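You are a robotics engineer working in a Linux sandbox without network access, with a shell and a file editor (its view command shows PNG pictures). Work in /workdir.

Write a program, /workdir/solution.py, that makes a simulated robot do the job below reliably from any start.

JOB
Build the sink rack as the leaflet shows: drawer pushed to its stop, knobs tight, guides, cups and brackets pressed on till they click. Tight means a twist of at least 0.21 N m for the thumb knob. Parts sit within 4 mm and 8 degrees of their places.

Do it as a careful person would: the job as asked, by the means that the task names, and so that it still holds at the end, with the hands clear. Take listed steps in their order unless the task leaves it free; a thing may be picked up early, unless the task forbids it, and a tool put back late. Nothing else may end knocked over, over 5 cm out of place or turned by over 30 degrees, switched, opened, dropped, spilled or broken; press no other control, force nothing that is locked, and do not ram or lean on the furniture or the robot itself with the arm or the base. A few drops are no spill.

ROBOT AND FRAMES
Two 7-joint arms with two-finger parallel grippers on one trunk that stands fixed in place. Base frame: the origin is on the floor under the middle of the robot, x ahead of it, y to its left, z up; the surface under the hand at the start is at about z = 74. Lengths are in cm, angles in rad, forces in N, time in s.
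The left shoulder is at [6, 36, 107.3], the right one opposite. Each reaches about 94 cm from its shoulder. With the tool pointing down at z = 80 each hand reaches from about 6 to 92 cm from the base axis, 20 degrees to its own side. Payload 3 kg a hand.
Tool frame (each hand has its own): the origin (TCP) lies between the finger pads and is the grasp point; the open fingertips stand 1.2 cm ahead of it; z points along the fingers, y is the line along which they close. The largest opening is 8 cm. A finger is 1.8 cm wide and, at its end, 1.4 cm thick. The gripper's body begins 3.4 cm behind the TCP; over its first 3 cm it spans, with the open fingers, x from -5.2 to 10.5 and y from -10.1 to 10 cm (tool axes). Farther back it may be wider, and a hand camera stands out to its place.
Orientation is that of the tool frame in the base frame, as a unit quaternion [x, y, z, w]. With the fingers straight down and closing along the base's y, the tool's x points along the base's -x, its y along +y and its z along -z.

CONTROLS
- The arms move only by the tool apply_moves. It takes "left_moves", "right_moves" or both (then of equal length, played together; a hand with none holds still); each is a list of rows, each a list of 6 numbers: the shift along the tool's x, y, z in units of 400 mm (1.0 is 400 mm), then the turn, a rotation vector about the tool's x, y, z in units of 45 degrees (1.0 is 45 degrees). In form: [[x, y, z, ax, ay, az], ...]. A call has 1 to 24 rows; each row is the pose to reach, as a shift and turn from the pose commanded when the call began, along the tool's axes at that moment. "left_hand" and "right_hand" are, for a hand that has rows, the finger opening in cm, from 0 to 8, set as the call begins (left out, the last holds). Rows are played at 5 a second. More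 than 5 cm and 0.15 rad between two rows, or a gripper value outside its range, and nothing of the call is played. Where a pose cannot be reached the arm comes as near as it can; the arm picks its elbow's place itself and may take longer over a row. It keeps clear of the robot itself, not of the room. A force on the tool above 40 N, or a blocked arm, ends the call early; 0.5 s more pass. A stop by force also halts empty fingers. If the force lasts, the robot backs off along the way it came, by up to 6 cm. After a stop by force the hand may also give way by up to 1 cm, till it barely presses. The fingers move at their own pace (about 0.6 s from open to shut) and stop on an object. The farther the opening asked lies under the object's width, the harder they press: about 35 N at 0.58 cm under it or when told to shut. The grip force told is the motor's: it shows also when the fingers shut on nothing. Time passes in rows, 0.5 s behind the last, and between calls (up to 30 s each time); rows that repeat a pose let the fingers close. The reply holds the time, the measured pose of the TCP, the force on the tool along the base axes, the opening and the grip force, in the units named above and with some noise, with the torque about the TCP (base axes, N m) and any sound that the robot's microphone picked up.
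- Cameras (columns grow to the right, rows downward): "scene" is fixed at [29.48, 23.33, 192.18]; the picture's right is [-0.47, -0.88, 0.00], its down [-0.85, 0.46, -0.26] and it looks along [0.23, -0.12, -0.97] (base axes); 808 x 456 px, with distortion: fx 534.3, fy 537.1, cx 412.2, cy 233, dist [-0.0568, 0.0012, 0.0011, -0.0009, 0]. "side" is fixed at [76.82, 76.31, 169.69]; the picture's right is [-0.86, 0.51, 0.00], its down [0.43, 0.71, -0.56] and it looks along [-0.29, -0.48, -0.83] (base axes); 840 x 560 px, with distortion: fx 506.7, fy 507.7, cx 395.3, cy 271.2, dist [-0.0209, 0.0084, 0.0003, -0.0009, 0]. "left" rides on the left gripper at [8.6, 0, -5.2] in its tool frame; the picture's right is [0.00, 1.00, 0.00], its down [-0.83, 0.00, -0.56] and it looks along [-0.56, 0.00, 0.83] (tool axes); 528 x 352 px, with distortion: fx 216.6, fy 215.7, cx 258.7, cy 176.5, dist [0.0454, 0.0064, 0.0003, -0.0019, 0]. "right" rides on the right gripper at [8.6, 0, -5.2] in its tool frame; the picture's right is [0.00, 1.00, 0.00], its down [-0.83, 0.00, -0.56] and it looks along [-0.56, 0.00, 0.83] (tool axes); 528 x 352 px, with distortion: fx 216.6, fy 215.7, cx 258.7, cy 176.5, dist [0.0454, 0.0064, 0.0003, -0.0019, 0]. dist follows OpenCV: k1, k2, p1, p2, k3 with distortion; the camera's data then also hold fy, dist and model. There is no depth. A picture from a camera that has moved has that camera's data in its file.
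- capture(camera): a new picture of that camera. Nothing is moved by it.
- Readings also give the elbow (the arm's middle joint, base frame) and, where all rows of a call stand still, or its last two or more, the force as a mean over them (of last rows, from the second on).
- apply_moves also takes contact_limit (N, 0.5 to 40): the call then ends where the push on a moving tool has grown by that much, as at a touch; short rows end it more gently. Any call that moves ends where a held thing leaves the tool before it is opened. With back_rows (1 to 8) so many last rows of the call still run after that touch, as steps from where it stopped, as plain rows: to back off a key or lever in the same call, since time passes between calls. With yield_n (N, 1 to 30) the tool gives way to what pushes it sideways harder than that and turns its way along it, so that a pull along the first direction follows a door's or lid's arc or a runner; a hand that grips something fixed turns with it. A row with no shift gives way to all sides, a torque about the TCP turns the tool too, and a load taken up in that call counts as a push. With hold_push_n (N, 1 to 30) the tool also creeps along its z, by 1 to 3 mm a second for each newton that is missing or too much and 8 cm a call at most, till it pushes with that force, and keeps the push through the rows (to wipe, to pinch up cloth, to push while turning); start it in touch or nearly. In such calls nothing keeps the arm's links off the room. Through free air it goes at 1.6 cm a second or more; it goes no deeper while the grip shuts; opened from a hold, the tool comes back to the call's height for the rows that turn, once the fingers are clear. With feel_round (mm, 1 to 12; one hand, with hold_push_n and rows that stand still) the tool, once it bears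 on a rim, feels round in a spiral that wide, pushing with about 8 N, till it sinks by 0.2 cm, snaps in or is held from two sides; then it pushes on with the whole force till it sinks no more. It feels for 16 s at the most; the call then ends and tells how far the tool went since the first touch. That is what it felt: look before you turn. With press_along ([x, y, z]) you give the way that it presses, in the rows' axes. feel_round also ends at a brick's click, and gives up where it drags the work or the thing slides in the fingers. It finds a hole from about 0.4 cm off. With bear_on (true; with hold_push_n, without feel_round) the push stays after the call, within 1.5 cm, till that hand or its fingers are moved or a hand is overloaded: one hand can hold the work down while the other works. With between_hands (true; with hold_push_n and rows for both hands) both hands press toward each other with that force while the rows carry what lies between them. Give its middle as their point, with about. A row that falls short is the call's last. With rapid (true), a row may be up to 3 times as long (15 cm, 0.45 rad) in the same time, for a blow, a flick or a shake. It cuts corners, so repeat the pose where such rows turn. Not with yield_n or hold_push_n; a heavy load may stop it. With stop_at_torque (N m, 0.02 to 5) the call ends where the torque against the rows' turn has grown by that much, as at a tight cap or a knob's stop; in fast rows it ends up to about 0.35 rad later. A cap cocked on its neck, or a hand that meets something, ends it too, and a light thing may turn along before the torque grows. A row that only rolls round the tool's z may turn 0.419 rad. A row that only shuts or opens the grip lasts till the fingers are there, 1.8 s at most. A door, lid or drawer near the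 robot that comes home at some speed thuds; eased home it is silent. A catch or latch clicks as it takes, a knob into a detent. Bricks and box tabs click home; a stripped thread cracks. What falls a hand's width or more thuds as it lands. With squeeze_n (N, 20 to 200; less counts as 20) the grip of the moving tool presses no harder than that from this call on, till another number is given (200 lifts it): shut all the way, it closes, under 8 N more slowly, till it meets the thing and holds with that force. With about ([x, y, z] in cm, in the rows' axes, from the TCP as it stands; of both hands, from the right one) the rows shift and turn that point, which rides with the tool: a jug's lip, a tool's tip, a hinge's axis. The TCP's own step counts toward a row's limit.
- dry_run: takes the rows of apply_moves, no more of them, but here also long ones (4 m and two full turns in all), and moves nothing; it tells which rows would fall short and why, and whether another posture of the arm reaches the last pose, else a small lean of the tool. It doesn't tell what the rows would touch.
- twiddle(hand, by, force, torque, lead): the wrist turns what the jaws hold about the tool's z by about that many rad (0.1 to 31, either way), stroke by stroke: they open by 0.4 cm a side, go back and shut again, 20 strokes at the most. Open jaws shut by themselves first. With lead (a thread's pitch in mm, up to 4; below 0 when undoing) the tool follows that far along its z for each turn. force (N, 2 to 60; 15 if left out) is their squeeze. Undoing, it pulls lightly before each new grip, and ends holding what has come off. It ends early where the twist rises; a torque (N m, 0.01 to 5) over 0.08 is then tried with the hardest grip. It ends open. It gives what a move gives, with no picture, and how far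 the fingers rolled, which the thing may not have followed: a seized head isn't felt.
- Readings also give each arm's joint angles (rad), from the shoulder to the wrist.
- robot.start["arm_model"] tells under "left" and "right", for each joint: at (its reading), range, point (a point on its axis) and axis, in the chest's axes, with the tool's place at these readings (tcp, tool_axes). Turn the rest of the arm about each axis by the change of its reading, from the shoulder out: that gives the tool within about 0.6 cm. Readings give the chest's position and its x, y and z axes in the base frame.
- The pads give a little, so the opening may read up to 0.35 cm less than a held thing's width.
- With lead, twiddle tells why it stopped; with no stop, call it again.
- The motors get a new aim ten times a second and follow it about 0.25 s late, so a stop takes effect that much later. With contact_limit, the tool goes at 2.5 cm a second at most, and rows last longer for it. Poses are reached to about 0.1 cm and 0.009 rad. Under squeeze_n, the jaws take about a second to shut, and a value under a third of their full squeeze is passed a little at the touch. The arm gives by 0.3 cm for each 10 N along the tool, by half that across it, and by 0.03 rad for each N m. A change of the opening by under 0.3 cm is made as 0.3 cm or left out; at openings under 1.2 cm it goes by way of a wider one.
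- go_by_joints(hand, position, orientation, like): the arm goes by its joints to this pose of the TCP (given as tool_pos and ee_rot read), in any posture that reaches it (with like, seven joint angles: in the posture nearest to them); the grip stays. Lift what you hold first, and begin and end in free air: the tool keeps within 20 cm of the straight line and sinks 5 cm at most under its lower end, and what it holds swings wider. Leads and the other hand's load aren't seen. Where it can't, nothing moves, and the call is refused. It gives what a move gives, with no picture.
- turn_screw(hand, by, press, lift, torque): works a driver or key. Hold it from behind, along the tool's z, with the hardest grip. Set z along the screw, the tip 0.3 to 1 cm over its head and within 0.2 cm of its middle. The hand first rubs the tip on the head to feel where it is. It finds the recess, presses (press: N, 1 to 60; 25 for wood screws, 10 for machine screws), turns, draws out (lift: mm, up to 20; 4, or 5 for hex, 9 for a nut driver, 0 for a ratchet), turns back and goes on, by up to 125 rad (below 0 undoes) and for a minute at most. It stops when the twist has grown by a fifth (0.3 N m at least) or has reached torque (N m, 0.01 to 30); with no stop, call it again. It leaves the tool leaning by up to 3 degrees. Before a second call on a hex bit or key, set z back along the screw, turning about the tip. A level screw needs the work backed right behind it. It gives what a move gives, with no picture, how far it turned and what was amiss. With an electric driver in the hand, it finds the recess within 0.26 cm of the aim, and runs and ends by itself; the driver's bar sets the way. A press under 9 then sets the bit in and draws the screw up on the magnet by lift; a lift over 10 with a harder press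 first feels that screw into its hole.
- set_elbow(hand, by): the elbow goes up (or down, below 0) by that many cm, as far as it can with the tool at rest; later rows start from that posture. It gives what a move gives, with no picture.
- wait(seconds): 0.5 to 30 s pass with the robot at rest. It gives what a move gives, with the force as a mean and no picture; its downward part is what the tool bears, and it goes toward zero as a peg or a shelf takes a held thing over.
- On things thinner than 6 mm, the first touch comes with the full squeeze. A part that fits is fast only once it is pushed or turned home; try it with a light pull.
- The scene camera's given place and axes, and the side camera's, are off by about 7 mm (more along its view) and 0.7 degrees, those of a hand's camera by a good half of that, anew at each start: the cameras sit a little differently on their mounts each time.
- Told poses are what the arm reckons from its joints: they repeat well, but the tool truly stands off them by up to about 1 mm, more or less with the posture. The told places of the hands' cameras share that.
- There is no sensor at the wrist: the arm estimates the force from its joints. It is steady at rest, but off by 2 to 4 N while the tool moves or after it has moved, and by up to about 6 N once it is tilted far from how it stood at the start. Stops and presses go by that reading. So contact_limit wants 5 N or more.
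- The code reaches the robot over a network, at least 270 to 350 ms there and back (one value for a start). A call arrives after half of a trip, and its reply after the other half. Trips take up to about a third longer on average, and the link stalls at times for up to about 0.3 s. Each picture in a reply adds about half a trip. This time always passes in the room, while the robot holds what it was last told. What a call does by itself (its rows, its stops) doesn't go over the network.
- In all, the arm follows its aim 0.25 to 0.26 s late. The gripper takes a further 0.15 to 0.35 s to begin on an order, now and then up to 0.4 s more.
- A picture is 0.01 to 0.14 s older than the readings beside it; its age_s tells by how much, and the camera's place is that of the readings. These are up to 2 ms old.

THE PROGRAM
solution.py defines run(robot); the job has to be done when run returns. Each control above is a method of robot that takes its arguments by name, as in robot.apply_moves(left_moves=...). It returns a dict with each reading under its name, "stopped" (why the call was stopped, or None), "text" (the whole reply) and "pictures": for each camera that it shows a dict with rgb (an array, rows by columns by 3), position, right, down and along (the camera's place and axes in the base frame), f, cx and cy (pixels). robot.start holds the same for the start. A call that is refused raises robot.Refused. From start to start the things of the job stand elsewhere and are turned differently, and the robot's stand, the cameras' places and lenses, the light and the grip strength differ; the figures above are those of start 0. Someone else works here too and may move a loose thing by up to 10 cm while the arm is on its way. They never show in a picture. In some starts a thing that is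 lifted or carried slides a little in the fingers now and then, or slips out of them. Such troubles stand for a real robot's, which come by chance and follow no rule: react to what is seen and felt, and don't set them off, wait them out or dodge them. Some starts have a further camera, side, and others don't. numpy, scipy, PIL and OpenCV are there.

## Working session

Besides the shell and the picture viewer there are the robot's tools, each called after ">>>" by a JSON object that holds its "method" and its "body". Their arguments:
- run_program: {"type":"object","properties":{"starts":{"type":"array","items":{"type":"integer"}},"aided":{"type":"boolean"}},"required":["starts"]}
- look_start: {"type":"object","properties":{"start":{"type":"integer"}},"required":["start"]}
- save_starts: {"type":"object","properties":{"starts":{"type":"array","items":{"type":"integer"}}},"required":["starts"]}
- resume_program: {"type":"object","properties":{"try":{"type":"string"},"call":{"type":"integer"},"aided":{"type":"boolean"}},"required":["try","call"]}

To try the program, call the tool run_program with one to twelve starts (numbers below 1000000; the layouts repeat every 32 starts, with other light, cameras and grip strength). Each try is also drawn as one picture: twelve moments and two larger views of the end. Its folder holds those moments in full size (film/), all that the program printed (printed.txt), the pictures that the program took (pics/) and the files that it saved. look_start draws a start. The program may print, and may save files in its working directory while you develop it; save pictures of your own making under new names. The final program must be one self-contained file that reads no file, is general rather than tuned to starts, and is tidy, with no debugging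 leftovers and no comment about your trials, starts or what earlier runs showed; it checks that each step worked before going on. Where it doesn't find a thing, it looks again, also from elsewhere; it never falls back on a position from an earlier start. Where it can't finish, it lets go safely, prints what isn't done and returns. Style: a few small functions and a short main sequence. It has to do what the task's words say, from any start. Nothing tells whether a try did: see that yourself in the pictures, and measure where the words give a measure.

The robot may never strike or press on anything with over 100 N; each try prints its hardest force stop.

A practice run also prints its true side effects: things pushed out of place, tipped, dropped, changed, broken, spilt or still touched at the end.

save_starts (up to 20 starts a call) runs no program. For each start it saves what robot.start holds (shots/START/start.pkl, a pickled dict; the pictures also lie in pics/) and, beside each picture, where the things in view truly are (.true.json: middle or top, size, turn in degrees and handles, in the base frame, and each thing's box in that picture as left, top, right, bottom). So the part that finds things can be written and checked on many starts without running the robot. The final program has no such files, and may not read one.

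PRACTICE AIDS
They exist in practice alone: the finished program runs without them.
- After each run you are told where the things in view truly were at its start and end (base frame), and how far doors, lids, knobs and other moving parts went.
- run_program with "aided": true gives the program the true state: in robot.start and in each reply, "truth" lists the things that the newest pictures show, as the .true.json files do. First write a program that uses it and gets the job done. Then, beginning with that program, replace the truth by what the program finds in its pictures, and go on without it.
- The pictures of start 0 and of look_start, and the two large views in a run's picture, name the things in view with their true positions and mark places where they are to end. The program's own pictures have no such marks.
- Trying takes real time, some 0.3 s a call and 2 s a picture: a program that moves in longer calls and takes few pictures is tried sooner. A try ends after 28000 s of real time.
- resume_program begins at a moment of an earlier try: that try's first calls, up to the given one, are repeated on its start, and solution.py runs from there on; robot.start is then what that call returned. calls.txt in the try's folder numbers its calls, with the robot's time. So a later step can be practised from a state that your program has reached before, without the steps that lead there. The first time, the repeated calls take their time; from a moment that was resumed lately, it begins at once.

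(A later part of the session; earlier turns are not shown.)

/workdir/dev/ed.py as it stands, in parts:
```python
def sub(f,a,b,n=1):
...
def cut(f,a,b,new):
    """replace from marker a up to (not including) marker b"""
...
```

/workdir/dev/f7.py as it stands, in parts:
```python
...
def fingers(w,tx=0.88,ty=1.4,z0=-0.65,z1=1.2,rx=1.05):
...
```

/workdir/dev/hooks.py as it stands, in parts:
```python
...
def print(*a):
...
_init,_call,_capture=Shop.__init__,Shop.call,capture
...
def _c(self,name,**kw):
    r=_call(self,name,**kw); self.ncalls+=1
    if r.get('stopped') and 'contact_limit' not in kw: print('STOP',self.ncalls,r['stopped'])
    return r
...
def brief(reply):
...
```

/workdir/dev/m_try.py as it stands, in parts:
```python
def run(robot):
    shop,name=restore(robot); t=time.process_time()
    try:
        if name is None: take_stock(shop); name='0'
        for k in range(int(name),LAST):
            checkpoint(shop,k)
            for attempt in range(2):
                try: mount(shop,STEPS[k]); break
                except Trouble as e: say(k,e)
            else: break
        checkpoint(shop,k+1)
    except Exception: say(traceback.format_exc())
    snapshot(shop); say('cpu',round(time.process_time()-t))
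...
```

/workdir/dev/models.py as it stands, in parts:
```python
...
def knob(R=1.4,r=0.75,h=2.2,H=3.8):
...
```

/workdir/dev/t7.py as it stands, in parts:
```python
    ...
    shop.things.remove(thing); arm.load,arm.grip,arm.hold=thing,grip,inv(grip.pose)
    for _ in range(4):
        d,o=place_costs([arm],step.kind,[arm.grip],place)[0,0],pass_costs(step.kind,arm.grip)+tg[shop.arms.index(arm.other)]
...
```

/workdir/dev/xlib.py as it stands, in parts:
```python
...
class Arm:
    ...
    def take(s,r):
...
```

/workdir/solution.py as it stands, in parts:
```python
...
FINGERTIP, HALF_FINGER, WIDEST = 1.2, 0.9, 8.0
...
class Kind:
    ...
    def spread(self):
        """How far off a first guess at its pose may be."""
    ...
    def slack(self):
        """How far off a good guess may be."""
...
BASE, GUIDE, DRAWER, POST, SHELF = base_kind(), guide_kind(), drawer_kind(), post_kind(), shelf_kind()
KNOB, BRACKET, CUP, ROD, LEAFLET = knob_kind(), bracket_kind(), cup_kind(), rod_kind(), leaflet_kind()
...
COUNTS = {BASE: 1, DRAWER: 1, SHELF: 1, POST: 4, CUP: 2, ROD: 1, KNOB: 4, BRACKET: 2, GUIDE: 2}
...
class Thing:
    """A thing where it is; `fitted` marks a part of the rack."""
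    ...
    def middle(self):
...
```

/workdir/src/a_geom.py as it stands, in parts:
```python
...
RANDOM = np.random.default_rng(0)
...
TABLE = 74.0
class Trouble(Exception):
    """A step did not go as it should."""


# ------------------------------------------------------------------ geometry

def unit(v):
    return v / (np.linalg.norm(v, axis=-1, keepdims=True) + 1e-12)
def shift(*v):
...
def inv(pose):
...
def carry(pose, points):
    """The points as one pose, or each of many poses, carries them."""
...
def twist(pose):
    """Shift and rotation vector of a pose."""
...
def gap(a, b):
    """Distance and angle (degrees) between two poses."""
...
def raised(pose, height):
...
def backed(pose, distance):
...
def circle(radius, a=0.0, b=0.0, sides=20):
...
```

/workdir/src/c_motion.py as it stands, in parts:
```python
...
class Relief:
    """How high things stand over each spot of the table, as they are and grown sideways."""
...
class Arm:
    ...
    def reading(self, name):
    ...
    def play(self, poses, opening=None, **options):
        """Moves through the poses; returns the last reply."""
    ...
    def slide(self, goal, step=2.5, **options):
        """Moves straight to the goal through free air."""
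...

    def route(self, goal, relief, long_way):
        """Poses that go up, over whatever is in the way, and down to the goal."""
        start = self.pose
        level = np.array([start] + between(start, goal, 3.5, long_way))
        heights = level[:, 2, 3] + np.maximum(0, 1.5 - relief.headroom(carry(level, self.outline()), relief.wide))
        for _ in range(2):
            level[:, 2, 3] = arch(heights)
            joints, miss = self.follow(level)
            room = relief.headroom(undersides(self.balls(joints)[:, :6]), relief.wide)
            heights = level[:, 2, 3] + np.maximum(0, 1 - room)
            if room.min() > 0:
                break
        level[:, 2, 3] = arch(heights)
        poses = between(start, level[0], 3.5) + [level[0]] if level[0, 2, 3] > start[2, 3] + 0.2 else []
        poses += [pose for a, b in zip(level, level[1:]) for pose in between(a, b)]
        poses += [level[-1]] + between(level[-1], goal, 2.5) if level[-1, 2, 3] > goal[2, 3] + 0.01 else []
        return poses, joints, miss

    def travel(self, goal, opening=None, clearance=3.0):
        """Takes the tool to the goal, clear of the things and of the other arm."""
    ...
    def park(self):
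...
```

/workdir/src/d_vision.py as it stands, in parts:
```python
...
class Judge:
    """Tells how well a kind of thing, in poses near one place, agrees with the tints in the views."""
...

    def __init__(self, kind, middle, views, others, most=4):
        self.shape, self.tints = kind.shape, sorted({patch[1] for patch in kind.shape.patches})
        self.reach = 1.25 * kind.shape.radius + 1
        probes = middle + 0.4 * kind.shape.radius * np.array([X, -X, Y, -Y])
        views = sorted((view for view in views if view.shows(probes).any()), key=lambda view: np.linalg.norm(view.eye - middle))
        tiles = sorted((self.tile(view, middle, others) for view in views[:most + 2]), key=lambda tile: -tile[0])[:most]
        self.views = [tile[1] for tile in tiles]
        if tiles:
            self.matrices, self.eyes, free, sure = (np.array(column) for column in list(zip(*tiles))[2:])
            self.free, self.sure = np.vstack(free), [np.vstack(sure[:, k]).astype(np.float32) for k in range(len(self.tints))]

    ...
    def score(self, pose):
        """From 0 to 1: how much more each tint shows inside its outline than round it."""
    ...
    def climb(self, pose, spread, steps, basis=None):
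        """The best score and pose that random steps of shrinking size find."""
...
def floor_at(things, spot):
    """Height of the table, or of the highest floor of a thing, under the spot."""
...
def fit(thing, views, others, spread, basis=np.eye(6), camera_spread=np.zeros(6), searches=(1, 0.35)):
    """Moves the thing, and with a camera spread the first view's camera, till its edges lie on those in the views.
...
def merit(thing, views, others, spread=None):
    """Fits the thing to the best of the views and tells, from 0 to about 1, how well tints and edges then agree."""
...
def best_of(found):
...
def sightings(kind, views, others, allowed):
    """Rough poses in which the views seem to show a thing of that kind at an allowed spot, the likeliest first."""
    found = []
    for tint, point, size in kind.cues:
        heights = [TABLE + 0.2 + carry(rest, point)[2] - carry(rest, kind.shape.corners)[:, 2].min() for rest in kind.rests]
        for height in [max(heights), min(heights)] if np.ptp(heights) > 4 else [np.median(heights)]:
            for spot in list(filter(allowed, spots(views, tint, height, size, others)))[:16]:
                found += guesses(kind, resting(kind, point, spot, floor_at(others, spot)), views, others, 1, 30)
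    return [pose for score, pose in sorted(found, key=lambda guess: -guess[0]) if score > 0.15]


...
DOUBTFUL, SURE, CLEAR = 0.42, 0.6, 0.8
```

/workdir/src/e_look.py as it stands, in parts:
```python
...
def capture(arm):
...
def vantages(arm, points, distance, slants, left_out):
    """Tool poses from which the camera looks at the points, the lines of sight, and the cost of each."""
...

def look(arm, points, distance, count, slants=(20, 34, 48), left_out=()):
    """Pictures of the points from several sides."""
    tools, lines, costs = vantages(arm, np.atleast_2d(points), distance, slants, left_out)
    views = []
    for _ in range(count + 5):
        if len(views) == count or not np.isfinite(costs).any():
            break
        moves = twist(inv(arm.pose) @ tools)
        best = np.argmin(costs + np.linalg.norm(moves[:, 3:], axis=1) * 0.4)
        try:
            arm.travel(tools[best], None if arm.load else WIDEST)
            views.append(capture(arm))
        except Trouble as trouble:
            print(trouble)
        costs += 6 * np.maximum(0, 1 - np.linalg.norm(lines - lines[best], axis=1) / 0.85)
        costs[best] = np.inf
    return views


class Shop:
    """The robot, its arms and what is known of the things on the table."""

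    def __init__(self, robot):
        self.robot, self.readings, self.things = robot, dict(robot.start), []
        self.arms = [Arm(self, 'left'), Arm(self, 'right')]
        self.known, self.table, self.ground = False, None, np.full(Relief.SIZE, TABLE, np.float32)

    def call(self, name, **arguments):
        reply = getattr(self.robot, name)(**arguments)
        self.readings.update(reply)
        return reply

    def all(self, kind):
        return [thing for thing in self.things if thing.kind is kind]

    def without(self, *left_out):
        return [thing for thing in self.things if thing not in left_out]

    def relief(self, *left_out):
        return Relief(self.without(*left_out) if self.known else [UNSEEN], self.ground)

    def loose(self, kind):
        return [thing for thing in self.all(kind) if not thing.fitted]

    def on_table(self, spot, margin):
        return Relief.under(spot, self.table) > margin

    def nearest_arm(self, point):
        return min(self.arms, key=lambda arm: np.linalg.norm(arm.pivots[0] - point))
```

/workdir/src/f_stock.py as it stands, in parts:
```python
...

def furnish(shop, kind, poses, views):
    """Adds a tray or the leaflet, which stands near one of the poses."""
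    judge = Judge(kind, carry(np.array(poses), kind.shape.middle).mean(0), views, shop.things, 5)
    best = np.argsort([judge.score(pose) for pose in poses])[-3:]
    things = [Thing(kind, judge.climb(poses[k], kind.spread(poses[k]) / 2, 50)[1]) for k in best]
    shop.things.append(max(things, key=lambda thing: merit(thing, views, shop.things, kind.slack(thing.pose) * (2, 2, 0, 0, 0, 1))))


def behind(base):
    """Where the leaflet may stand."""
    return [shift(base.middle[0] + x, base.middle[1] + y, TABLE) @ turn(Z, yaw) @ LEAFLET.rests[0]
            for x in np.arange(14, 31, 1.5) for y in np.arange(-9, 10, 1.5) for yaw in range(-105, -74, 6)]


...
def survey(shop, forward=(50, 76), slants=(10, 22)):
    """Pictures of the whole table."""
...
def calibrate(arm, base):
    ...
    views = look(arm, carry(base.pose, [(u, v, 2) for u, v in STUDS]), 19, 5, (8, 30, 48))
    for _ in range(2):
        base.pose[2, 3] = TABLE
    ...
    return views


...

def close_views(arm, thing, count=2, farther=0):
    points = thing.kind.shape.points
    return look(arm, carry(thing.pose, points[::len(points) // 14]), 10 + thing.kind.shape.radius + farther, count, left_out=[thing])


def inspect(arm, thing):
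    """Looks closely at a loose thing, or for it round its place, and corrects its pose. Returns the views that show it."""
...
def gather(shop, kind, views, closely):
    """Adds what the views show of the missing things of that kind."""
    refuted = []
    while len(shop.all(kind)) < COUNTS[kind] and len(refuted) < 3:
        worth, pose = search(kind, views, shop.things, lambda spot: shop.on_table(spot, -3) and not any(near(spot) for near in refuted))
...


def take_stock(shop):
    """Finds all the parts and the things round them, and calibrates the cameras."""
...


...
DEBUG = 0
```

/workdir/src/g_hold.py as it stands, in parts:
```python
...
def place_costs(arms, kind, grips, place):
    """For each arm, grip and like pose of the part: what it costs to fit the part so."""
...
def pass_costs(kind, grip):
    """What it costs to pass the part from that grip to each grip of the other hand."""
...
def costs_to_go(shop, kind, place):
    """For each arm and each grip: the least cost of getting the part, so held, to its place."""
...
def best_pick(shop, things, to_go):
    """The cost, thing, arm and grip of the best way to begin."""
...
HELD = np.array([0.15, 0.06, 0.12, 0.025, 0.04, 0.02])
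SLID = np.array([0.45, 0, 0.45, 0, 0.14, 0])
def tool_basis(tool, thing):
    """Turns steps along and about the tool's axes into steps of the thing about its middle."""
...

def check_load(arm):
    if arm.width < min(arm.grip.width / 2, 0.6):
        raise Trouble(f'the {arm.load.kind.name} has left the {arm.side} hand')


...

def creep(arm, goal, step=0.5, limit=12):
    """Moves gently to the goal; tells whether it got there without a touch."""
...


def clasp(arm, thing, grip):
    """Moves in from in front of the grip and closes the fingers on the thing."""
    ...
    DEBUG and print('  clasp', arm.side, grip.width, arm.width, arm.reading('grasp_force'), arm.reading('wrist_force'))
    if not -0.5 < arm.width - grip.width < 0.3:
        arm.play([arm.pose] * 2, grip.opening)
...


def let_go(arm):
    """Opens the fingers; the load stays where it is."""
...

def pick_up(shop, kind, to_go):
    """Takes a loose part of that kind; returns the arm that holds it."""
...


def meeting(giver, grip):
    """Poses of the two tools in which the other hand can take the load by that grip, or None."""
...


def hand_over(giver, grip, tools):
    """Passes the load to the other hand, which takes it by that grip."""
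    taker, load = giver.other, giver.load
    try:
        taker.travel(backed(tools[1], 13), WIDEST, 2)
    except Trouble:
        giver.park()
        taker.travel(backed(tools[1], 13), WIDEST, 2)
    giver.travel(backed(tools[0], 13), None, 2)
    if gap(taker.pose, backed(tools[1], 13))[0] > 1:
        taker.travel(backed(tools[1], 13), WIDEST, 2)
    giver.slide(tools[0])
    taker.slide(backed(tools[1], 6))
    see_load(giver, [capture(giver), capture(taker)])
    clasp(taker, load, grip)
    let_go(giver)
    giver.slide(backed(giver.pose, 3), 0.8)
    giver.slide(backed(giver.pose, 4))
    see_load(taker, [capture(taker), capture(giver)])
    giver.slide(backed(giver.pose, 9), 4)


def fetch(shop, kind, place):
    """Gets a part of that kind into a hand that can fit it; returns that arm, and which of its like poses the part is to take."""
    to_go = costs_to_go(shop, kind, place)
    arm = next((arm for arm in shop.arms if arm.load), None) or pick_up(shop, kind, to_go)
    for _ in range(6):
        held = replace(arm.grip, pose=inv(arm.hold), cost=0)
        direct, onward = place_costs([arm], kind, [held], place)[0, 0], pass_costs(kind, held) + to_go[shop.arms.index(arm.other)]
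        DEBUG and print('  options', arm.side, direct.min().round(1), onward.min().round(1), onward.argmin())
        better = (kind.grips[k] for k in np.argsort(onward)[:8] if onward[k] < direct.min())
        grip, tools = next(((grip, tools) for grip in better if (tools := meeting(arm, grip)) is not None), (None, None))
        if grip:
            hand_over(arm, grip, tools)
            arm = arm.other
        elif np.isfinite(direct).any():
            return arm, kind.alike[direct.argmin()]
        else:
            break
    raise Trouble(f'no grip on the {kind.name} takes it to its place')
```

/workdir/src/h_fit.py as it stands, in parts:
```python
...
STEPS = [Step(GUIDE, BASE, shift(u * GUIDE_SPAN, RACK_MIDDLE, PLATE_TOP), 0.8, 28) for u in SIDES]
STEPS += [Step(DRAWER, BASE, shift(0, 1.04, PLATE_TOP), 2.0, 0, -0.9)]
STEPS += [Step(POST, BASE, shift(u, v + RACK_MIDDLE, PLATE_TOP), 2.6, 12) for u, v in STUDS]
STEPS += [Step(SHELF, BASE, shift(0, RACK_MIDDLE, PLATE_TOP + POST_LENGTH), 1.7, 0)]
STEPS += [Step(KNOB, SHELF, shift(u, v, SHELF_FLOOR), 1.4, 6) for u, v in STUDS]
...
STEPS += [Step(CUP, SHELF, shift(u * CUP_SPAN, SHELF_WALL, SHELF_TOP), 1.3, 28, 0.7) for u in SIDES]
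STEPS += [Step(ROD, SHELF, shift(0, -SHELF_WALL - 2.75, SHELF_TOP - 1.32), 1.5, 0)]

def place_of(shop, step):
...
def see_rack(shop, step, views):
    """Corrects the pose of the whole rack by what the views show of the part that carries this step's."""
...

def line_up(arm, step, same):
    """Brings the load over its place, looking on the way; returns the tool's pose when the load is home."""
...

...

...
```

```bash
cd /workdir/dev; python - <<'E'
from ed import *
sub('a_geom.py','''    """A step did not go as it should."""
''','''    """A step did not go as it should."""


class Blocked(Trouble):
    """An arm could not get where it was to go."""
''')
s=open('/workdir/src/c_motion.py').read().replace('raise Trouble(','raise Blocked('); open('/workdir/src/c_motion.py','w').write(s)
sub('c_motion.py','''    def route(self, goal''','''    def withdraw(self, distance):
        """Draws the hand back along its axis, slowly at first."""
        start = self.pose
        self.slide(backed(start, 3), 0.8)
        self.slide(backed(start, distance), 3.5)

    def route(self, goal''')
cut('e_look.py','def look(','class Shop','''def look(arm, points, distance, count, slants=(20, 34, 48), left_out=(), had=()):
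    """Pictures of the points from several sides, other than those of the views already had."""
    points, views = np.atleast_2d(points), []
    tools, lines, costs = vantages(arm, points, distance, slants, left_out)

    def likeness(line):
        return 6 * np.maximum(0, 1 - np.linalg.norm(lines - line, axis=1) / 0.85)

    costs += sum(likeness(unit(view.eye - points.mean(0))) for view in had)
    for _ in range(count + 5):
        if len(views) == count or not np.isfinite(costs).any():
            break
        best = np.argmin(costs + np.linalg.norm(twist(inv(arm.pose) @ tools)[:, 3:], axis=1) * 0.4)
        try:
            arm.travel(tools[best], None if arm.load else WIDEST)
            views.append(capture(arm))
        except Blocked as trouble:
            print(trouble)
        costs += likeness(lines[best])
        costs[best] = np.inf
    return views


''')
cut('e_look.py','        self.known, self.table','    def all(','''        self.known, self.table, self.ground = False, None, np.full(Relief.SIZE, TABLE, np.float32)
        self.clicks, self.last_seen = 0, {}

    def call(self, name, **arguments):
        """Gives an order to the robot; counts the clicks heard and notices a load that is lost."""
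        reply = getattr(self.robot, name)(**arguments)
        self.readings.update(reply)
        self.clicks += 'snap' in reply.get('text', '')
        for arm in self.arms:
            if arm.load and arm.width < min(arm.grip.width / 2, 0.6):
                lost, arm.load = Thing(arm.load.kind, arm.pose @ arm.hold), None
                self.last_seen[lost.kind] = lost.middle
                raise Trouble(f'the {lost.kind.name} has left the {arm.side} hand')
        return reply

    def missing(self, kind):
        """How many things of that kind are not accounted for."""
        return COUNTS[kind] - len(self.all(kind)) - any(arm.load and arm.load.kind is kind for arm in self.arms)

    def forget(self, thing):
        self.things.remove(thing)
        self.last_seen[thing.kind] = thing.middle

''')
cut('f_stock.py','def furnish(','def behind(','''def likeliest(kind, poses, views, others):
    """The merit and pose of a big thing that stands level near one of the poses."""
    judge = Judge(kind, carry(np.array(poses), kind.shape.middle).mean(0), views, others, 5, 10)
    best = np.argsort([judge.score(pose) for pose in poses])[-3:]
    things = [Thing(kind, judge.climb(poses[k], kind.spread(poses[k]) / 2, 50)[1]) for k in best]
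    return best_of((merit(thing, views, others, kind.slack(thing.pose) * (2, 2, 0, 0, 0, 1)), thing.pose) for thing in things)


def furnish(shop, kind, poses, views):
    """Adds a tray or the leaflet, which stands near one of the poses."""
    worth, pose = likeliest(kind, poses, views, shop.things)
    if worth:
        shop.things.append(Thing(kind, pose))


''')
sub('d_vision.py','views, others, most=4):','views, others, most=4, margin=1):')
sub('d_vision.py','1.25 * kind.shape.radius + 1\n','max(1.25 * kind.shape.radius + 1, kind.shape.radius + margin)\n')
sub('f_stock.py','''def close_views(arm, thing, count=2, farther=0):
    points = thing.kind.shape.points
    return look(arm, carry(thing.pose, points[::len(points) // 14]), 10 + thing.kind.shape.radius + farther, count, left_out=[thing])
''','''def close_views(arm, thing, count=2, farther=0, **options):
    points = carry(thing.pose, thing.kind.shape.points[::len(thing.kind.shape.points) // 14])
    return look(arm, points, 10 + thing.kind.shape.radius + farther, count, left_out=[thing], **options)
''')
sub('f_stock.py','while len(shop.all(kind)) < COUNTS[kind] and','while shop.missing(kind) and')
sub('f_stock.py','''def take_stock(shop):''','''def look_again(shop, kind):
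    """Looks for a missing thing round where one was last seen, then all over the table."""
    if kind in shop.last_seen:
        spot = shop.last_seen.pop(kind)
        spot[2] = floor_at(shop.things, spot)
        gather(shop, kind, look(shop.nearest_arm(spot), spot + np.c_[circle(5, sides=8), np.ones(8)], 24, 4, (10, 25, 40)), True)
    if shop.missing(kind):
        gather(shop, kind, survey(shop, RANDOM.uniform((38, 68), (55, 88)), (22, 36)), True)


def take_stock(shop):''')
sub('d_vision.py','''        for height in [max(heights), min(heights)] if np.ptp(heights) > 4 else [np.median(heights)]:
''','''        heights = [max(heights), min(heights)] if np.ptp(heights) > 4 else [np.median(heights)]
        heights += [heights[-1] + other.pose[2, 3] - TABLE for other in others if other.kind is SHELF and other.fitted]
        for height in heights:
''')

cut('g_hold.py','def check_load(','def creep(','''def load_seen(arm, views):
    """The load as the views show it in the fingers."""
    kind, tool, others = arm.load.kind, arm.pose, arm.shop.things
    stayed = Thing(kind, tool @ arm.hold)
    basis, judge = tool_basis(tool, stayed), Judge(kind, stayed.middle, views, others)
    slid = Thing(kind, judge.climb(stayed.pose, SLID, 50, basis)[1])
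    merits = [np.sqrt(fit(thing, views, others, HELD, basis) * max(0, judge.score(thing.pose))) for thing in (stayed, slid)]
    has_slid = merits[1] > 1.15 * merits[0] + 0.02
    DEBUG and print('  held', arm.side, len(views), round(arm.width, 2), np.round(merits, 2), *((twist(inv(tool) @ t.pose @ inv(arm.hold)) * [1, 1, 1, 57, 57, 57]).round(2) for t in (stayed, slid)[:1 + int(has_slid)]), 'SLID' * int(has_slid))
    return slid if has_slid else stayed


def strayed(thing, pose):
    """How far any point of the thing is from where it would be in that pose."""
    corners = thing.kind.shape.corners
    return np.linalg.norm(carry(thing.pose, corners) - carry(pose, corners), axis=1).max()


def see_load(arm, views):
    """Corrects by the views how the load sits in the fingers; returns by how much."""
    seen = load_seen(arm, views)
    change = strayed(seen, arm.pose @ arm.hold)
    arm.load.pose, arm.hold = seen.pose, inv(arm.pose) @ seen.pose
    return change


def grip_of(arm):
    return replace(arm.grip, pose=inv(arm.hold), cost=0)


''')
sub('g_hold.py','if not -0.5 < arm.width - grip.width < 0.3:','if not -min(0.4, grip.width / 2) < arm.width - grip.width < 0.15:')
cut('g_hold.py','def pick_up(','def meeting(','''def pick_up(shop, things, to_go):
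    """Takes the handiest of the things; returns the arm that holds it."""
    cost, thing, arm, grip = best_pick(shop, things, to_go)
    arm, kind = arm if np.isfinite(cost) else shop.nearest_arm(thing.middle), thing.kind
    views = inspect(arm, thing)
    if not views:
        shop.forget(thing)
        raise Trouble(f'the {kind.name} is not where it was')
    for other in shop.without(thing):
        if np.linalg.norm(other.middle - thing.middle) < other.kind.shape.radius + kind.shape.radius + 3 and not other.fitted:
            (settle if other.kind in COUNTS else refit)(other, views, shop.without(other))
    cost, thing, arm, grip = best_pick(shop, [thing], to_go)
    DEBUG and print('pick', kind.name, thing.middle.round(1), arm.side, grip.pose[:3, 3].round(1), grip.play, round(cost, 1), round(grip.cost, 1), (thing.pose @ grip.pose)[:3, 2].round(2))
    if not np.isfinite(cost):
        raise Trouble(f'there is no way to take the {kind.name}')
    arm.travel(backed(thing.pose @ grip.pose, 6), WIDEST)
    view, before = capture(arm), thing.pose
    worth = merit(Thing(kind, before), [view], shop.without(thing))
    merit(thing, views + [view], shop.without(thing), kind.slack(before) * (0.5, 0.5, 0.3, 0.1, 0.1, 0.5))
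    DEBUG and print('  front', round(worth, 2), np.round(gap(before, thing.pose), 2))
    if worth < DOUBTFUL:
        raise Trouble(f'the {kind.name} has moved')
    clasp(arm, thing, grip)
    shop.things.remove(thing)
    arm.slide(raised(arm.pose, 2.5), 0.6)
    arm.slide(raised(arm.pose, 3))
    DEBUG and load_seen(arm, [capture(arm)])
    return arm


''')
cut('g_hold.py','def hand_over(',None,'''def hand_over(giver, grip, tools):
    """Passes the load to the other hand, which takes it by that grip."""
    taker, load = giver.other, giver.load
    try:
        taker.travel(backed(tools[1], 13), WIDEST, 2)
    except Blocked:
        giver.park()
        taker.travel(backed(tools[1], 13), WIDEST, 2)
    giver.travel(backed(tools[0], 13), None, 2)
    if gap(taker.pose, backed(tools[1], 13))[0] > 1:
        taker.travel(backed(tools[1], 13), WIDEST, 2)
    giver.slide(tools[0])
    try:
        taker.slide(backed(tools[1], 6))
        see_load(giver, [capture(giver), capture(taker)])
        if not np.isfinite(pass_costs(load.kind, grip_of(giver))[load.kind.grips.index(grip)]):
            raise Trouble(f'the {load.kind.name} has slid in the fingers')
        clasp(taker, load, grip)
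        let_go(giver)
        giver.withdraw(7)
        see_load(taker, [capture(taker), capture(giver)])
    finally:
        (giver if taker.load else taker).withdraw(9)


def fetch(shop, kind, place):
    """Gets a part of that kind into a hand that can fit it; returns that arm, and which of its like poses the part is to take."""
    to_go = costs_to_go(shop, kind, place)
    arm = next((arm for arm in shop.arms if arm.load), None) or pick_up(shop, shop.loose(kind), to_go)
    for _ in range(6):
        direct = place_costs([arm], kind, [grip_of(arm)], place)[0, 0]
        onward = pass_costs(kind, grip_of(arm)) + to_go[shop.arms.index(arm.other)]
        DEBUG and print('  options', arm.side, direct.min().round(1), onward.min().round(1), onward.argmin())
        better = (kind.grips[k] for k in np.argsort(onward)[:8] if onward[k] < direct.min())
        grip, tools = next(((grip, tools) for grip in better if (tools := meeting(arm, grip)) is not None), (None, None))
        if grip:
            hand_over(arm, grip, tools)
            arm = arm.other
        elif np.isfinite(direct).any():
            return arm, kind.alike[direct.argmin()]
        else:
            break
    raise Trouble(f'no grip on the {kind.name} takes it to its place')
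''')

cut('h_fit.py','def line_up(',None,'''def line_up(arm, step, same, closely):
    """Brings the load over its place, looking on the way; returns the tool's pose when the load is home.
    The other hand looks too if asked to, or if the load seems to have slid."""
    def tool(height, aside):
        return place_of(arm.shop, step) @ shift(0, aside, height) @ same @ inv(arm.hold)

    arm.travel(tool(step.depth + 4.5, step.aside))
    views, load = [capture(arm)], Thing(step.kind, arm.pose @ arm.hold)
    if closely or strayed(load_seen(arm, views), load.pose) > 0.2:
        views += close_views(arm.other, load, 1 + (step.kind is SHELF), 1, slants=(40, 55, 68), had=views)
        change = see_load(arm, views)
        arm.other.park()
        if change > 0.4 and not np.isfinite(place_costs([arm], step.kind, [grip_of(arm)], place_of(arm.shop, step))).any():
            raise Trouble(f'the {step.kind.name} has slid in the fingers')
        load = arm.load
    for view in views:
        view.hands.append(load)
    see_rack(arm.shop, step, views)
    creep(arm, tool(step.depth + 1.0, step.aside), 0.7, 10)
    views.append(capture(arm))
    views[-1].hands.append(Thing(step.kind, arm.pose @ arm.hold))
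    see_rack(arm.shop, step, views)
    creep(arm, tool(step.depth + 0.3, min(0, step.aside)), 0.7, 10)
    DEBUG and capture(arm)
    return tool(0, min(0, step.aside))


def press(arm, force, rows=12, **options):
    """Pushes straight down with that force."""
    reply = arm.play([arm.pose] * rows, hold_push_n=force, press_along=(-arm.pose[2, :3]).tolist(), **options)
    DEBUG and print('  press', force, options, brief(reply))
    return reply


def lower(arm, step, home):
    """Lowers the load, feels for the way in where it catches, and presses it home. Tells whether it went in."""
    def height():
        DEBUG and print('  height', (arm.pose - home)[:3, 3].round(2))
        return (arm.pose - home)[2, 3]

    creep(arm, raised(home, -0.15), 0.2, 7)
    if height() > step.depth - 0.35 and step.kind is not KNOB:
        press(arm, 10, 4, feel_round=4)
    if step.kind is KNOB or height() < step.depth - 0.2:
        press(arm, step.force)
    return height() < 0.3 or step.kind is KNOB


def seat(arm, step, same):
    """Puts the load into its place and lets go of it."""
    shop, thing = arm.shop, arm.load
    for attempt in range(3):
        home = line_up(arm, step, same, attempt > 0 or step.kind is SHELF)
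        if lower(arm, step, home):
            break
        DEBUG and (capture(arm), close_views(arm.other, Thing(step.kind, arm.pose @ arm.hold), 2, 1, slants=(55, 68)), arm.other.park())
        arm.slide(raised(arm.pose, step.depth + 1), 0.5)
    else:
        raise Trouble(f'the {step.kind.name} does not go into its place')
    if step.kind is DRAWER:
        creep(arm, shift(place_of(shop, step)[:3, 1] * (0.1 - step.aside)) @ raised(arm.pose, 0.03), 0.2, 8)
    DEBUG and capture(arm)
    let_go(arm)
    thing.fitted = True
    if step.kind is KNOB:
        tighten(arm, step, thing)
    arm.withdraw(6)
    return thing


def tighten(arm, step, knob):
    for k in range(5):
        views = [capture(arm)] + (close_views(arm.other, knob, 1, 1, slants=(55, 68)) if k == 0 else [capture(arm.other)])
        worth = merit(knob, views, arm.shop.without(knob), np.array([0.1, 0.1, 0.4, 0.02, 0.02, 0]))
        offset = carry(inv(place_of(arm.shop, step)), knob.pose[:3, 3])
        DEBUG and print('  knob', round(worth, 2), offset.round(2), arm.pose[2, 3].round(2))
        if k and reply['stopped']:
            break
        arm.slide(raised(arm.pose, place_of(arm.shop, step)[2, 3] + max(3.1, offset[2] + 2.5) + FINGERTIP - arm.pose[2, 3]), 0.4)
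        reply = arm.shop.call('twiddle', hand=arm.side, by=10, force=20, torque=0.28, lead=0.3)
        DEBUG and print('  twiddle', brief(reply), arm.reading('ft_torque'))
    arm.other.park()


def mount(shop, step):
    if shop.missing(step.kind):
        look_again(shop, step.kind)
    if not shop.loose(step.kind) and not any(arm.load for arm in shop.arms):
        raise Trouble(f'a {step.kind.name} is nowhere to be seen')
    arm, same = fetch(shop, step.kind, place_of(shop, step))
    thing = seat(arm, step, same)
    views = [capture(arm)] + close_views(arm, thing, 1)
    see_rack(shop, step, views)
    worth = merit(thing, views, shop.without(thing))
    DEBUG and print('check', step.kind.name, round(worth, 2), shop.clicks, (twist(inv(place_of(shop, step) @ same) @ thing.pose) * [1, 1, 1, 57, 57, 57]).round(2))
''')
sub('h_fit.py',"2.0, 0, -0.9)","2.0, 4, -0.9)")
sub('h_fit.py',"POST_LENGTH), 1.7, 0)","POST_LENGTH), 1.7, 8)")
sub('h_fit.py',"1.32), 1.5, 0)","1.32), 1.5, 10)")
sub('/workdir/dev/hooks.py',"""    r=_call(self,name,**kw); self.ncalls+=1
""","""    self.ncalls+=1; r=_call(self,name,**kw)
    for l in r.get('text','').split('\\n'):
        if 'heard' in l: print('SOUND',l[:100])
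""")
sub('/workdir/dev/hooks.py',"if r.get('stopped') and 'contact_limit' not in kw: print('STOP',self.ncalls,r['stopped'])","if r.get('stopped') and ('contact_limit' not in kw or 'left the' in r['stopped']): print('STOP',self.ncalls,r['stopped'][:150])")
sub('/workdir/dev/m_try.py',"range(2)","range(4)")
sub('/workdir/dev/m_try.py',"            else: break\n","            else:\n                if k<12 or any(a.load for a in shop.arms): break\n")
E
cd /workdir; python dev/build.py dev/hooks.py dev/m_try.py; python -m pyflakes solution.py 2>&1 | head; cat dev/m_try.py
```

```text
1918 lines
python3.13: No module named pyflakes
def run(robot):
    shop,name=restore(robot); t=time.process_time()
    try:
        if name is None: take_stock(shop); name='0'
        for k in range(int(name),LAST):
            checkpoint(shop,k)
            for attempt in range(4):
                try: mount(shop,STEPS[k]); break
                except Trouble as e: say(k,e)
            else:
                if k<12 or any(a.load for a in shop.arms): break
        checkpoint(shop,k+1)
    except Exception: say(traceback.format_exc())
    snapshot(shop); say('cpu',round(time.process_time()-t))
LAST=17
```

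>>> {"method": "run_program", "body": {"starts": [5,1,3,8,11,17]}}

```text
start 5: the program ran to its end; ended at 439 s after 192 calls; force stops 0; side effects: sr guide1 is still touched; picture: runs/015_start5/film.png
truly, at the start (base frame, cm): rack base middle [70.7, -4.1, 75.9], turned -83.0 degrees; rack drawer middle [77.7, -29.0, 77.4], turned -90.0 degrees; rack post middle [63.0, 35.7, 81.4], turned -90.0 degrees; rack post middle [62.9, 29.3, 81.4], turned -90.0 degrees; rack post middle [62.9, 22.9, 81.4], turned -90.0 degrees; rack post middle [62.9, 16.5, 81.4], turned -90.0 degrees; rack shelf middle [74.9, 26.1, 76.0], turned -90.0 degrees; rag rod middle [60.5, -39.4, 75.5], turned 65.0 degrees; drawer guide middle [81.2, -45.5, 75.8], turned -90.0 degrees; drawer guide middle [51.9, -37.5, 74.5], turned 179.0 degrees; thumb knob middle [71.3, 45.8, 75.4], turned 84.0 degrees; thumb knob middle [53.0, 28.4, 75.9], turned -25.0 degrees; thumb knob middle [59.8, 41.5, 75.4], turned 88.0 degrees; thumb knob middle [53.6, -2.7, 75.4], turned 152.0 degrees; brush cup middle [53.9, -12.8, 76.4], turned 29.0 degrees; rail bracket middle [52.6, -46.1, 74.8], turned -88.0 degrees
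truly, at the end (base frame, cm): rack base middle [70.8, -4.1, 75.9], turned -83.0 degrees; rack drawer middle [77.7, -29.0, 77.4], turned -90.0 degrees; rack post middle [63.0, 35.7, 81.4], turned -90.0 degrees; rack post middle [62.9, 29.3, 81.4], turned -90.0 degrees; rack post middle [62.9, 22.9, 81.4], turned -90.0 degrees; rack post middle [62.9, 16.5, 81.4], turned -90.0 degrees; rack shelf middle [74.9, 26.1, 76.0], turned -90.0 degrees; rag rod middle [60.5, -39.4, 75.5], turned 65.0 degrees; drawer guide middle [69.5, 4.7, 76.0], turned -83.0 degrees; drawer guide middle [70.3, 13.8, 95.5], turned -73.0 degrees; thumb knob middle [71.3, 45.8, 75.4], turned 84.0 degrees; thumb knob middle [53.0, 28.4, 75.9], turned -25.0 degrees; thumb knob middle [59.8, 41.5, 75.4], turned 88.0 degrees; thumb knob middle [53.6, -2.7, 75.4], turned 152.0 degrees; brush cup middle [53.9, -12.8, 76.4], turned 29.0 degrees; rail bracket middle [52.6, -46.1, 74.8], turned -88.0 degrees
1 the guide has slid in the fingers
1 the left hand did not get hold of the guide
1 the left hand did not get hold of the guide
1 the left hand did not get hold of the guide
cpu 70

start 1: the program ran to its end; ended at 426 s after 160 calls; force stops 0; side effects: none; picture: runs/015_start1/film.png
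truly, at the start (base frame, cm): rack base middle [55.1, 2.6, 75.9], turned -95.0 degrees; rack drawer middle [57.7, -24.0, 77.4], turned -90.0 degrees; rack post middle [45.3, 42.6, 81.4], turned -90.0 degrees; rack post middle [45.3, 36.2, 81.4], turned -90.0 degrees; rack post middle [45.3, 29.8, 81.4], turned -90.0 degrees; rack post middle [45.3, 23.4, 81.4], turned -90.0 degrees; rack shelf middle [57.3, 33.0, 76.0], turned -90.0 degrees; rag rod middle [44.6, -36.0, 75.4], turned -88.0 degrees; drawer guide middle [70.0, -32.7, 74.5], turned -35.0 degrees; drawer guide middle [70.9, -23.0, 74.5], turned 157.0 degrees; thumb knob middle [31.5, 30.9, 75.4], turned 179.0 degrees; thumb knob middle [41.6, 55.9, 75.4], turned 79.0 degrees; thumb knob middle [42.3, 41.9, 75.8], turned -30.0 degrees; thumb knob middle [36.4, 4.2, 75.4], turned -33.0 degrees; brush cup middle [38.8, -9.7, 76.4], turned 150.0 degrees; rail bracket middle [51.6, -43.4, 74.8], turned 147.0 degrees
truly, at the end (base frame, cm): rack base middle [55.1, 2.6, 75.9], turned -95.0 degrees; rack drawer middle [57.7, -24.0, 77.4], turned -90.0 degrees; rack post middle [45.3, 42.6, 81.4], turned -90.0 degrees; rack post middle [45.3, 36.2, 81.4], turned -90.0 degrees; rack post middle [45.3, 29.8, 81.4], turned -90.0 degrees; rack post middle [45.3, 23.4, 81.4], turned -90.0 degrees; rack shelf middle [57.3, 33.0, 76.0], turned -90.0 degrees; rag rod middle [44.6, -36.0, 75.4], turned -88.0 degrees; drawer guide middle [70.0, -32.7, 74.5], turned -35.0 degrees; drawer guide middle [70.9, -23.0, 74.5], turned 157.0 degrees; thumb knob middle [31.5, 30.9, 75.4], turned 179.0 degrees; thumb knob middle [41.6, 55.9, 75.4], turned 79.0 degrees; thumb knob middle [42.3, 41.9, 75.8], turned -30.0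 degrees; thumb knob middle [36.4, 4.2, 75.4], turned -33.0 degrees; brush cup middle [38.8, -9.7, 76.4], turned 150.0 degrees; rail bracket middle [51.6, -43.4, 74.8], turned 147.0 degrees
0 there is no way to take the guide
0 there is no way to take the guide
0 there is no way to take the guide
0 there is no way to take the guide
cpu 107

start 3: the program ran to its end; ended at 1772 s after 848 calls; force stops 0; side effects: none; picture: runs/015_start3/film.png
truly, at the start (base frame, cm): rack base middle [58.7, 8.4, 75.9], turned -87.0 degrees; rack drawer middle [62.7, -19.0, 77.4], turned -90.0 degrees; rack post middle [51.5, 47.8, 81.4], turned -87.0 degrees; rack post middle [51.8, 41.4, 81.4], turned -87.0 degrees; rack post middle [52.1, 35.0, 81.4], turned -87.0 degrees; rack post middle [52.5, 28.6, 81.4], turned -87.0 degrees; rack shelf middle [63.9, 38.9, 76.0], turned -87.0 degrees; rag rod middle [37.4, -20.1, 74.7], turned 88.0 degrees; drawer guide middle [54.8, -44.3, 74.5], turned 37.0 degrees; drawer guide middle [41.2, -43.4, 74.5], turned -36.0 degrees; thumb knob middle [35.8, 35.3, 75.4], turned 157.0 degrees; thumb knob middle [55.3, 56.3, 75.3], turned -38.0 degrees; thumb knob middle [43.3, 35.3, 75.8], turned 12.0 degrees; thumb knob middle [44.9, 8.9, 75.4], turned -93.0 degrees; brush cup middle [42.7, -3.9, 76.4], turned 0.0 degrees; rail bracket middle [67.5, -44.4, 74.8], turned -75.0 degrees
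truly, at the end (base frame, cm): rack base middle [58.8, 8.4, 75.9], turned -86.0 degrees; rack drawer middle [59.0, 8.4, 78.4], turned -86.0 degrees; rack post middle [52.5, 19.0, 82.4], turned 4.0 degrees; rack post middle [64.9, -2.3, 82.4], turned 4.0 degrees; rack post middle [63.5, 19.7, 82.4], turned -86.0 degrees; rack post middle [53.9, -3.0, 82.4], turned 4.0 degrees; rack shelf middle [58.8, 8.3, 89.5], turned -86.0 degrees; rag rod middle [37.4, -20.1, 74.7], turned 88.0 degrees; drawer guide middle [58.1, 17.4, 76.8], turned 95.0 degrees; drawer guide middle [59.3, -0.5, 76.0], turned 94.0 degrees; thumb knob middle [71.3, 19.9, 75.4], turned 93.0 degrees; thumb knob middle [66.3, -7.4, 75.4], turned 94.0 degrees; thumb knob middle [53.9, -3.0, 90.9], turned 165.0 degrees; thumb knob middle [52.5, 19.0, 90.9], turned 153.0 degrees; brush cup middle [42.7, -3.9, 76.4], turned 0.0 degrees; rail bracket middle [49.7, 13.9, 90.2], turned -86.0 degrees
11 there is no way to take the knob
13 there is no way to take the bracket
13 there is no way to take the bracket
13 there is no way to take the bracket
13 there is no way to take the bracket
15 there is no way to take the cup
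15 there is no way to take the cup
15 there is no way to take the cup
15 there is no way to take the cup
16 there is no way to take the rod
16 there is no way to take the rod
16 there is no way to take the rod
16 there is no way to take the rod
cpu 123

start 8: the program ran to its end; ended at 990 s after 469 calls; force stops 0; side effects: none; picture: runs/015_start8/film.png
truly, at the start (base frame, cm): rack base middle [69.7, 12.2, 75.9], turned -91.0 degrees; rack drawer middle [72.7, -14.0, 77.4], turned -90.0 degrees; rack post middle [60.3, 52.6, 81.4], turned -90.0 degrees; rack post middle [60.3, 46.2, 81.4], turned -90.0 degrees; rack post middle [60.3, 39.8, 81.4], turned -90.0 degrees; rack post middle [60.3, 33.4, 81.4], turned -90.0 degrees; rack shelf middle [72.3, 43.0, 76.0], turned -90.0 degrees; rag rod middle [50.3, -32.9, 75.5], turned 83.0 degrees; drawer guide middle [79.9, -31.5, 75.7], turned -163.0 degrees; drawer guide middle [86.6, -37.8, 74.5], turned 12.0 degrees; thumb knob middle [47.8, 34.3, 75.6], turned -141.0 degrees; thumb knob middle [50.5, 44.6, 75.9], turned -37.0 degrees; thumb knob middle [73.9, 61.3, 75.4], turned 106.0 degrees; thumb knob middle [54.3, 9.9, 75.4], turned -179.0 degrees; brush cup middle [55.7, -0.2, 76.4], turned -90.0 degrees; rail bracket middle [47.9, -2.6, 74.8], turned -147.0 degrees
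truly, at the end (base frame, cm): rack base middle [69.6, 12.2, 75.9], turned -91.0 degrees; rack drawer middle [69.8, 12.2, 78.4], turned -91.0 degrees; rack post middle [64.2, 23.3, 82.4], turned -1.0 degrees; rack post middle [63.8, 1.3, 82.4], turned -91.0 degrees; rack post middle [74.7, 1.1, 82.4], turned -91.0 degrees; rack post middle [75.2, 23.1, 82.4], turned -91.0 degrees; rack shelf middle [69.5, 12.1, 89.5], turned -92.0 degrees; rag rod middle [50.4, -33.0, 75.5], turned 83.0 degrees; drawer guide middle [69.3, 3.3, 76.0], turned 89.0 degrees; drawer guide middle [69.7, 21.1, 76.0], turned -91.0 degrees; thumb knob middle [48.0, 34.5, 75.6], turned -145.0 degrees; thumb knob middle [50.5, 44.6, 75.9], turned -30.0 degrees; thumb knob middle [75.3, 22.1, 90.8], turned -139.0 degrees; thumb knob middle [54.3, 9.9, 75.4], turned -179.0 degrees; brush cup middle [55.7, -0.2, 76.4], turned -90.0 degrees; rail bracket middle [47.9, -2.6, 74.8], turned -147.0 degrees
9 there is no way to take the knob
9 there is no way to take the knob
9 there is no way to take the knob
9 there is no way to take the knob
cpu 94

start 11: the program ran to its end; ended at 421 s after 169 calls; force stops 1, the hardest at 40 N; side effects: none; picture: runs/015_start11/film.png
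truly, at the start (base frame, cm): rack base middle [65.7, 5.2, 75.9], turned -87.0 degrees; rack drawer middle [67.7, -19.0, 77.4], turned -90.0 degrees; rack post middle [55.3, 47.6, 81.4], turned -90.0 degrees; rack post middle [55.3, 41.2, 81.4], turned -90.0 degrees; rack post middle [55.3, 34.8, 81.4], turned -90.0 degrees; rack post middle [55.3, 28.4, 81.4], turned -90.0 degrees; rack shelf middle [67.3, 38.0, 76.0], turned -90.0 degrees; rag rod middle [41.2, -17.8, 74.7], turned 89.0 degrees; drawer guide middle [42.6, -33.3, 75.2], turned 180.0 degrees; drawer guide middle [81.1, -37.7, 74.5], turned -26.0 degrees; thumb knob middle [47.6, 56.4, 75.4], turned -81.0 degrees; thumb knob middle [53.1, 60.0, 75.4], turned 126.0 degrees; thumb knob middle [42.0, 50.5, 75.4], turned -174.0 degrees; thumb knob middle [54.3, 3.8, 75.4], turned -9.0 degrees; brush cup middle [56.2, -12.5, 77.1], turned -89.0 degrees; rail bracket middle [51.5, -3.8, 74.8], turned 136.0 degrees
truly, at the end (base frame, cm): rack base middle [65.7, 5.2, 75.9], turned -87.0 degrees; rack drawer middle [67.7, -19.0, 77.4], turned -90.0 degrees; rack post middle [55.3, 47.6, 81.4], turned -90.0 degrees; rack post middle [55.3, 41.2, 81.4], turned -90.0 degrees; rack post middle [55.3, 34.8, 81.4], turned -90.0 degrees; rack post middle [55.3, 28.4, 81.4], turned -90.0 degrees; rack shelf middle [67.3, 38.0, 76.0], turned -90.0 degrees; rag rod middle [41.2, -17.8, 74.7], turned 89.0 degrees; drawer guide middle [42.6, -33.3, 75.2], turned 180.0 degrees; drawer guide middle [81.1, -37.6, 74.5], turned -26.0 degrees; thumb knob middle [47.6, 56.4, 75.4], turned -81.0 degrees; thumb knob middle [53.1, 60.0, 75.4], turned 126.0 degrees; thumb knob middle [42.0, 50.5, 75.4], turned -174.0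 degrees; thumb knob middle [54.3, 3.8, 75.4], turned -9.0 degrees; brush cup middle [56.2, -12.5, 77.1], turned -89.0 degrees; rail bracket middle [51.5, -3.8, 74.8], turned 136.0 degrees
0 the left hand did not get hold of the guide
0 the left hand did not get hold of the guide
0 the left hand did not get hold of the guide
0 the left hand did not get hold of the guide
cpu 84

start 17: the program ran to its end; ended at 398 s after 176 calls; force stops 0; side effects: none; picture: runs/015_start17/film.png
truly, at the start (base frame, cm): rack base middle [68.3, 19.3, 75.9], turned -91.0 degrees; rack drawer middle [72.7, -9.0, 77.4], turned -90.0 degrees; rack post middle [60.3, 57.6, 81.4], turned -90.0 degrees; rack post middle [60.3, 51.2, 81.4], turned -90.0 degrees; rack post middle [60.3, 44.8, 81.4], turned -90.0 degrees; rack post middle [60.3, 38.4, 81.4], turned -90.0 degrees; rack shelf middle [72.3, 48.0, 76.0], turned -90.0 degrees; rag rod middle [55.5, -32.5, 74.7], turned 45.0 degrees; drawer guide middle [82.8, -23.2, 74.9], turned 4.0 degrees; drawer guide middle [75.1, -31.7, 74.5], turned 75.0 degrees; thumb knob middle [60.6, 65.6, 75.4], turned -122.0 degrees; thumb knob middle [50.9, 50.7, 75.8], turned -175.0 degrees; thumb knob middle [48.1, 64.0, 75.4], turned 130.0 degrees; thumb knob middle [54.1, 24.9, 75.4], turned -3.0 degrees; brush cup middle [53.9, -3.7, 76.8], turned -13.0 degrees; rail bracket middle [71.8, -21.7, 75.2], turned 111.0 degrees
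truly, at the end (base frame, cm): rack base middle [68.3, 19.3, 75.9], turned -91.0 degrees; rack drawer middle [72.7, -9.0, 77.4], turned -90.0 degrees; rack post middle [60.3, 57.6, 81.4], turned -90.0 degrees; rack post middle [60.3, 51.2, 81.4], turned -90.0 degrees; rack post middle [60.3, 44.8, 81.4], turned -90.0 degrees; rack post middle [60.3, 38.4, 81.4], turned -90.0 degrees; rack shelf middle [72.3, 48.0, 76.0], turned -90.0 degrees; rag rod middle [55.5, -32.5, 74.7], turned 45.0 degrees; drawer guide middle [82.8, -23.2, 74.9], turned 4.0 degrees; drawer guide middle [68.4, 28.2, 76.0], turned -91.0 degrees; thumb knob middle [60.6, 65.6, 75.4], turned -122.0 degrees; thumb knob middle [50.9, 50.7, 75.8], turned -175.0 degrees; thumb knob middle [48.1, 64.0, 75.4], turned 130.0 degrees; thumb knob middle [54.1, 24.9, 75.4], turned -3.0 degrees; brush cup middle [53.9, -3.7, 76.8], turned -13.0 degrees; rail bracket middle [71.8, -21.7, 75.2], turned 111.0 degrees
1 there is no way to take the guide
1 there is no way to take the guide
1 there is no way to take the guide
1 there is no way to take the guide
cpu 74
```

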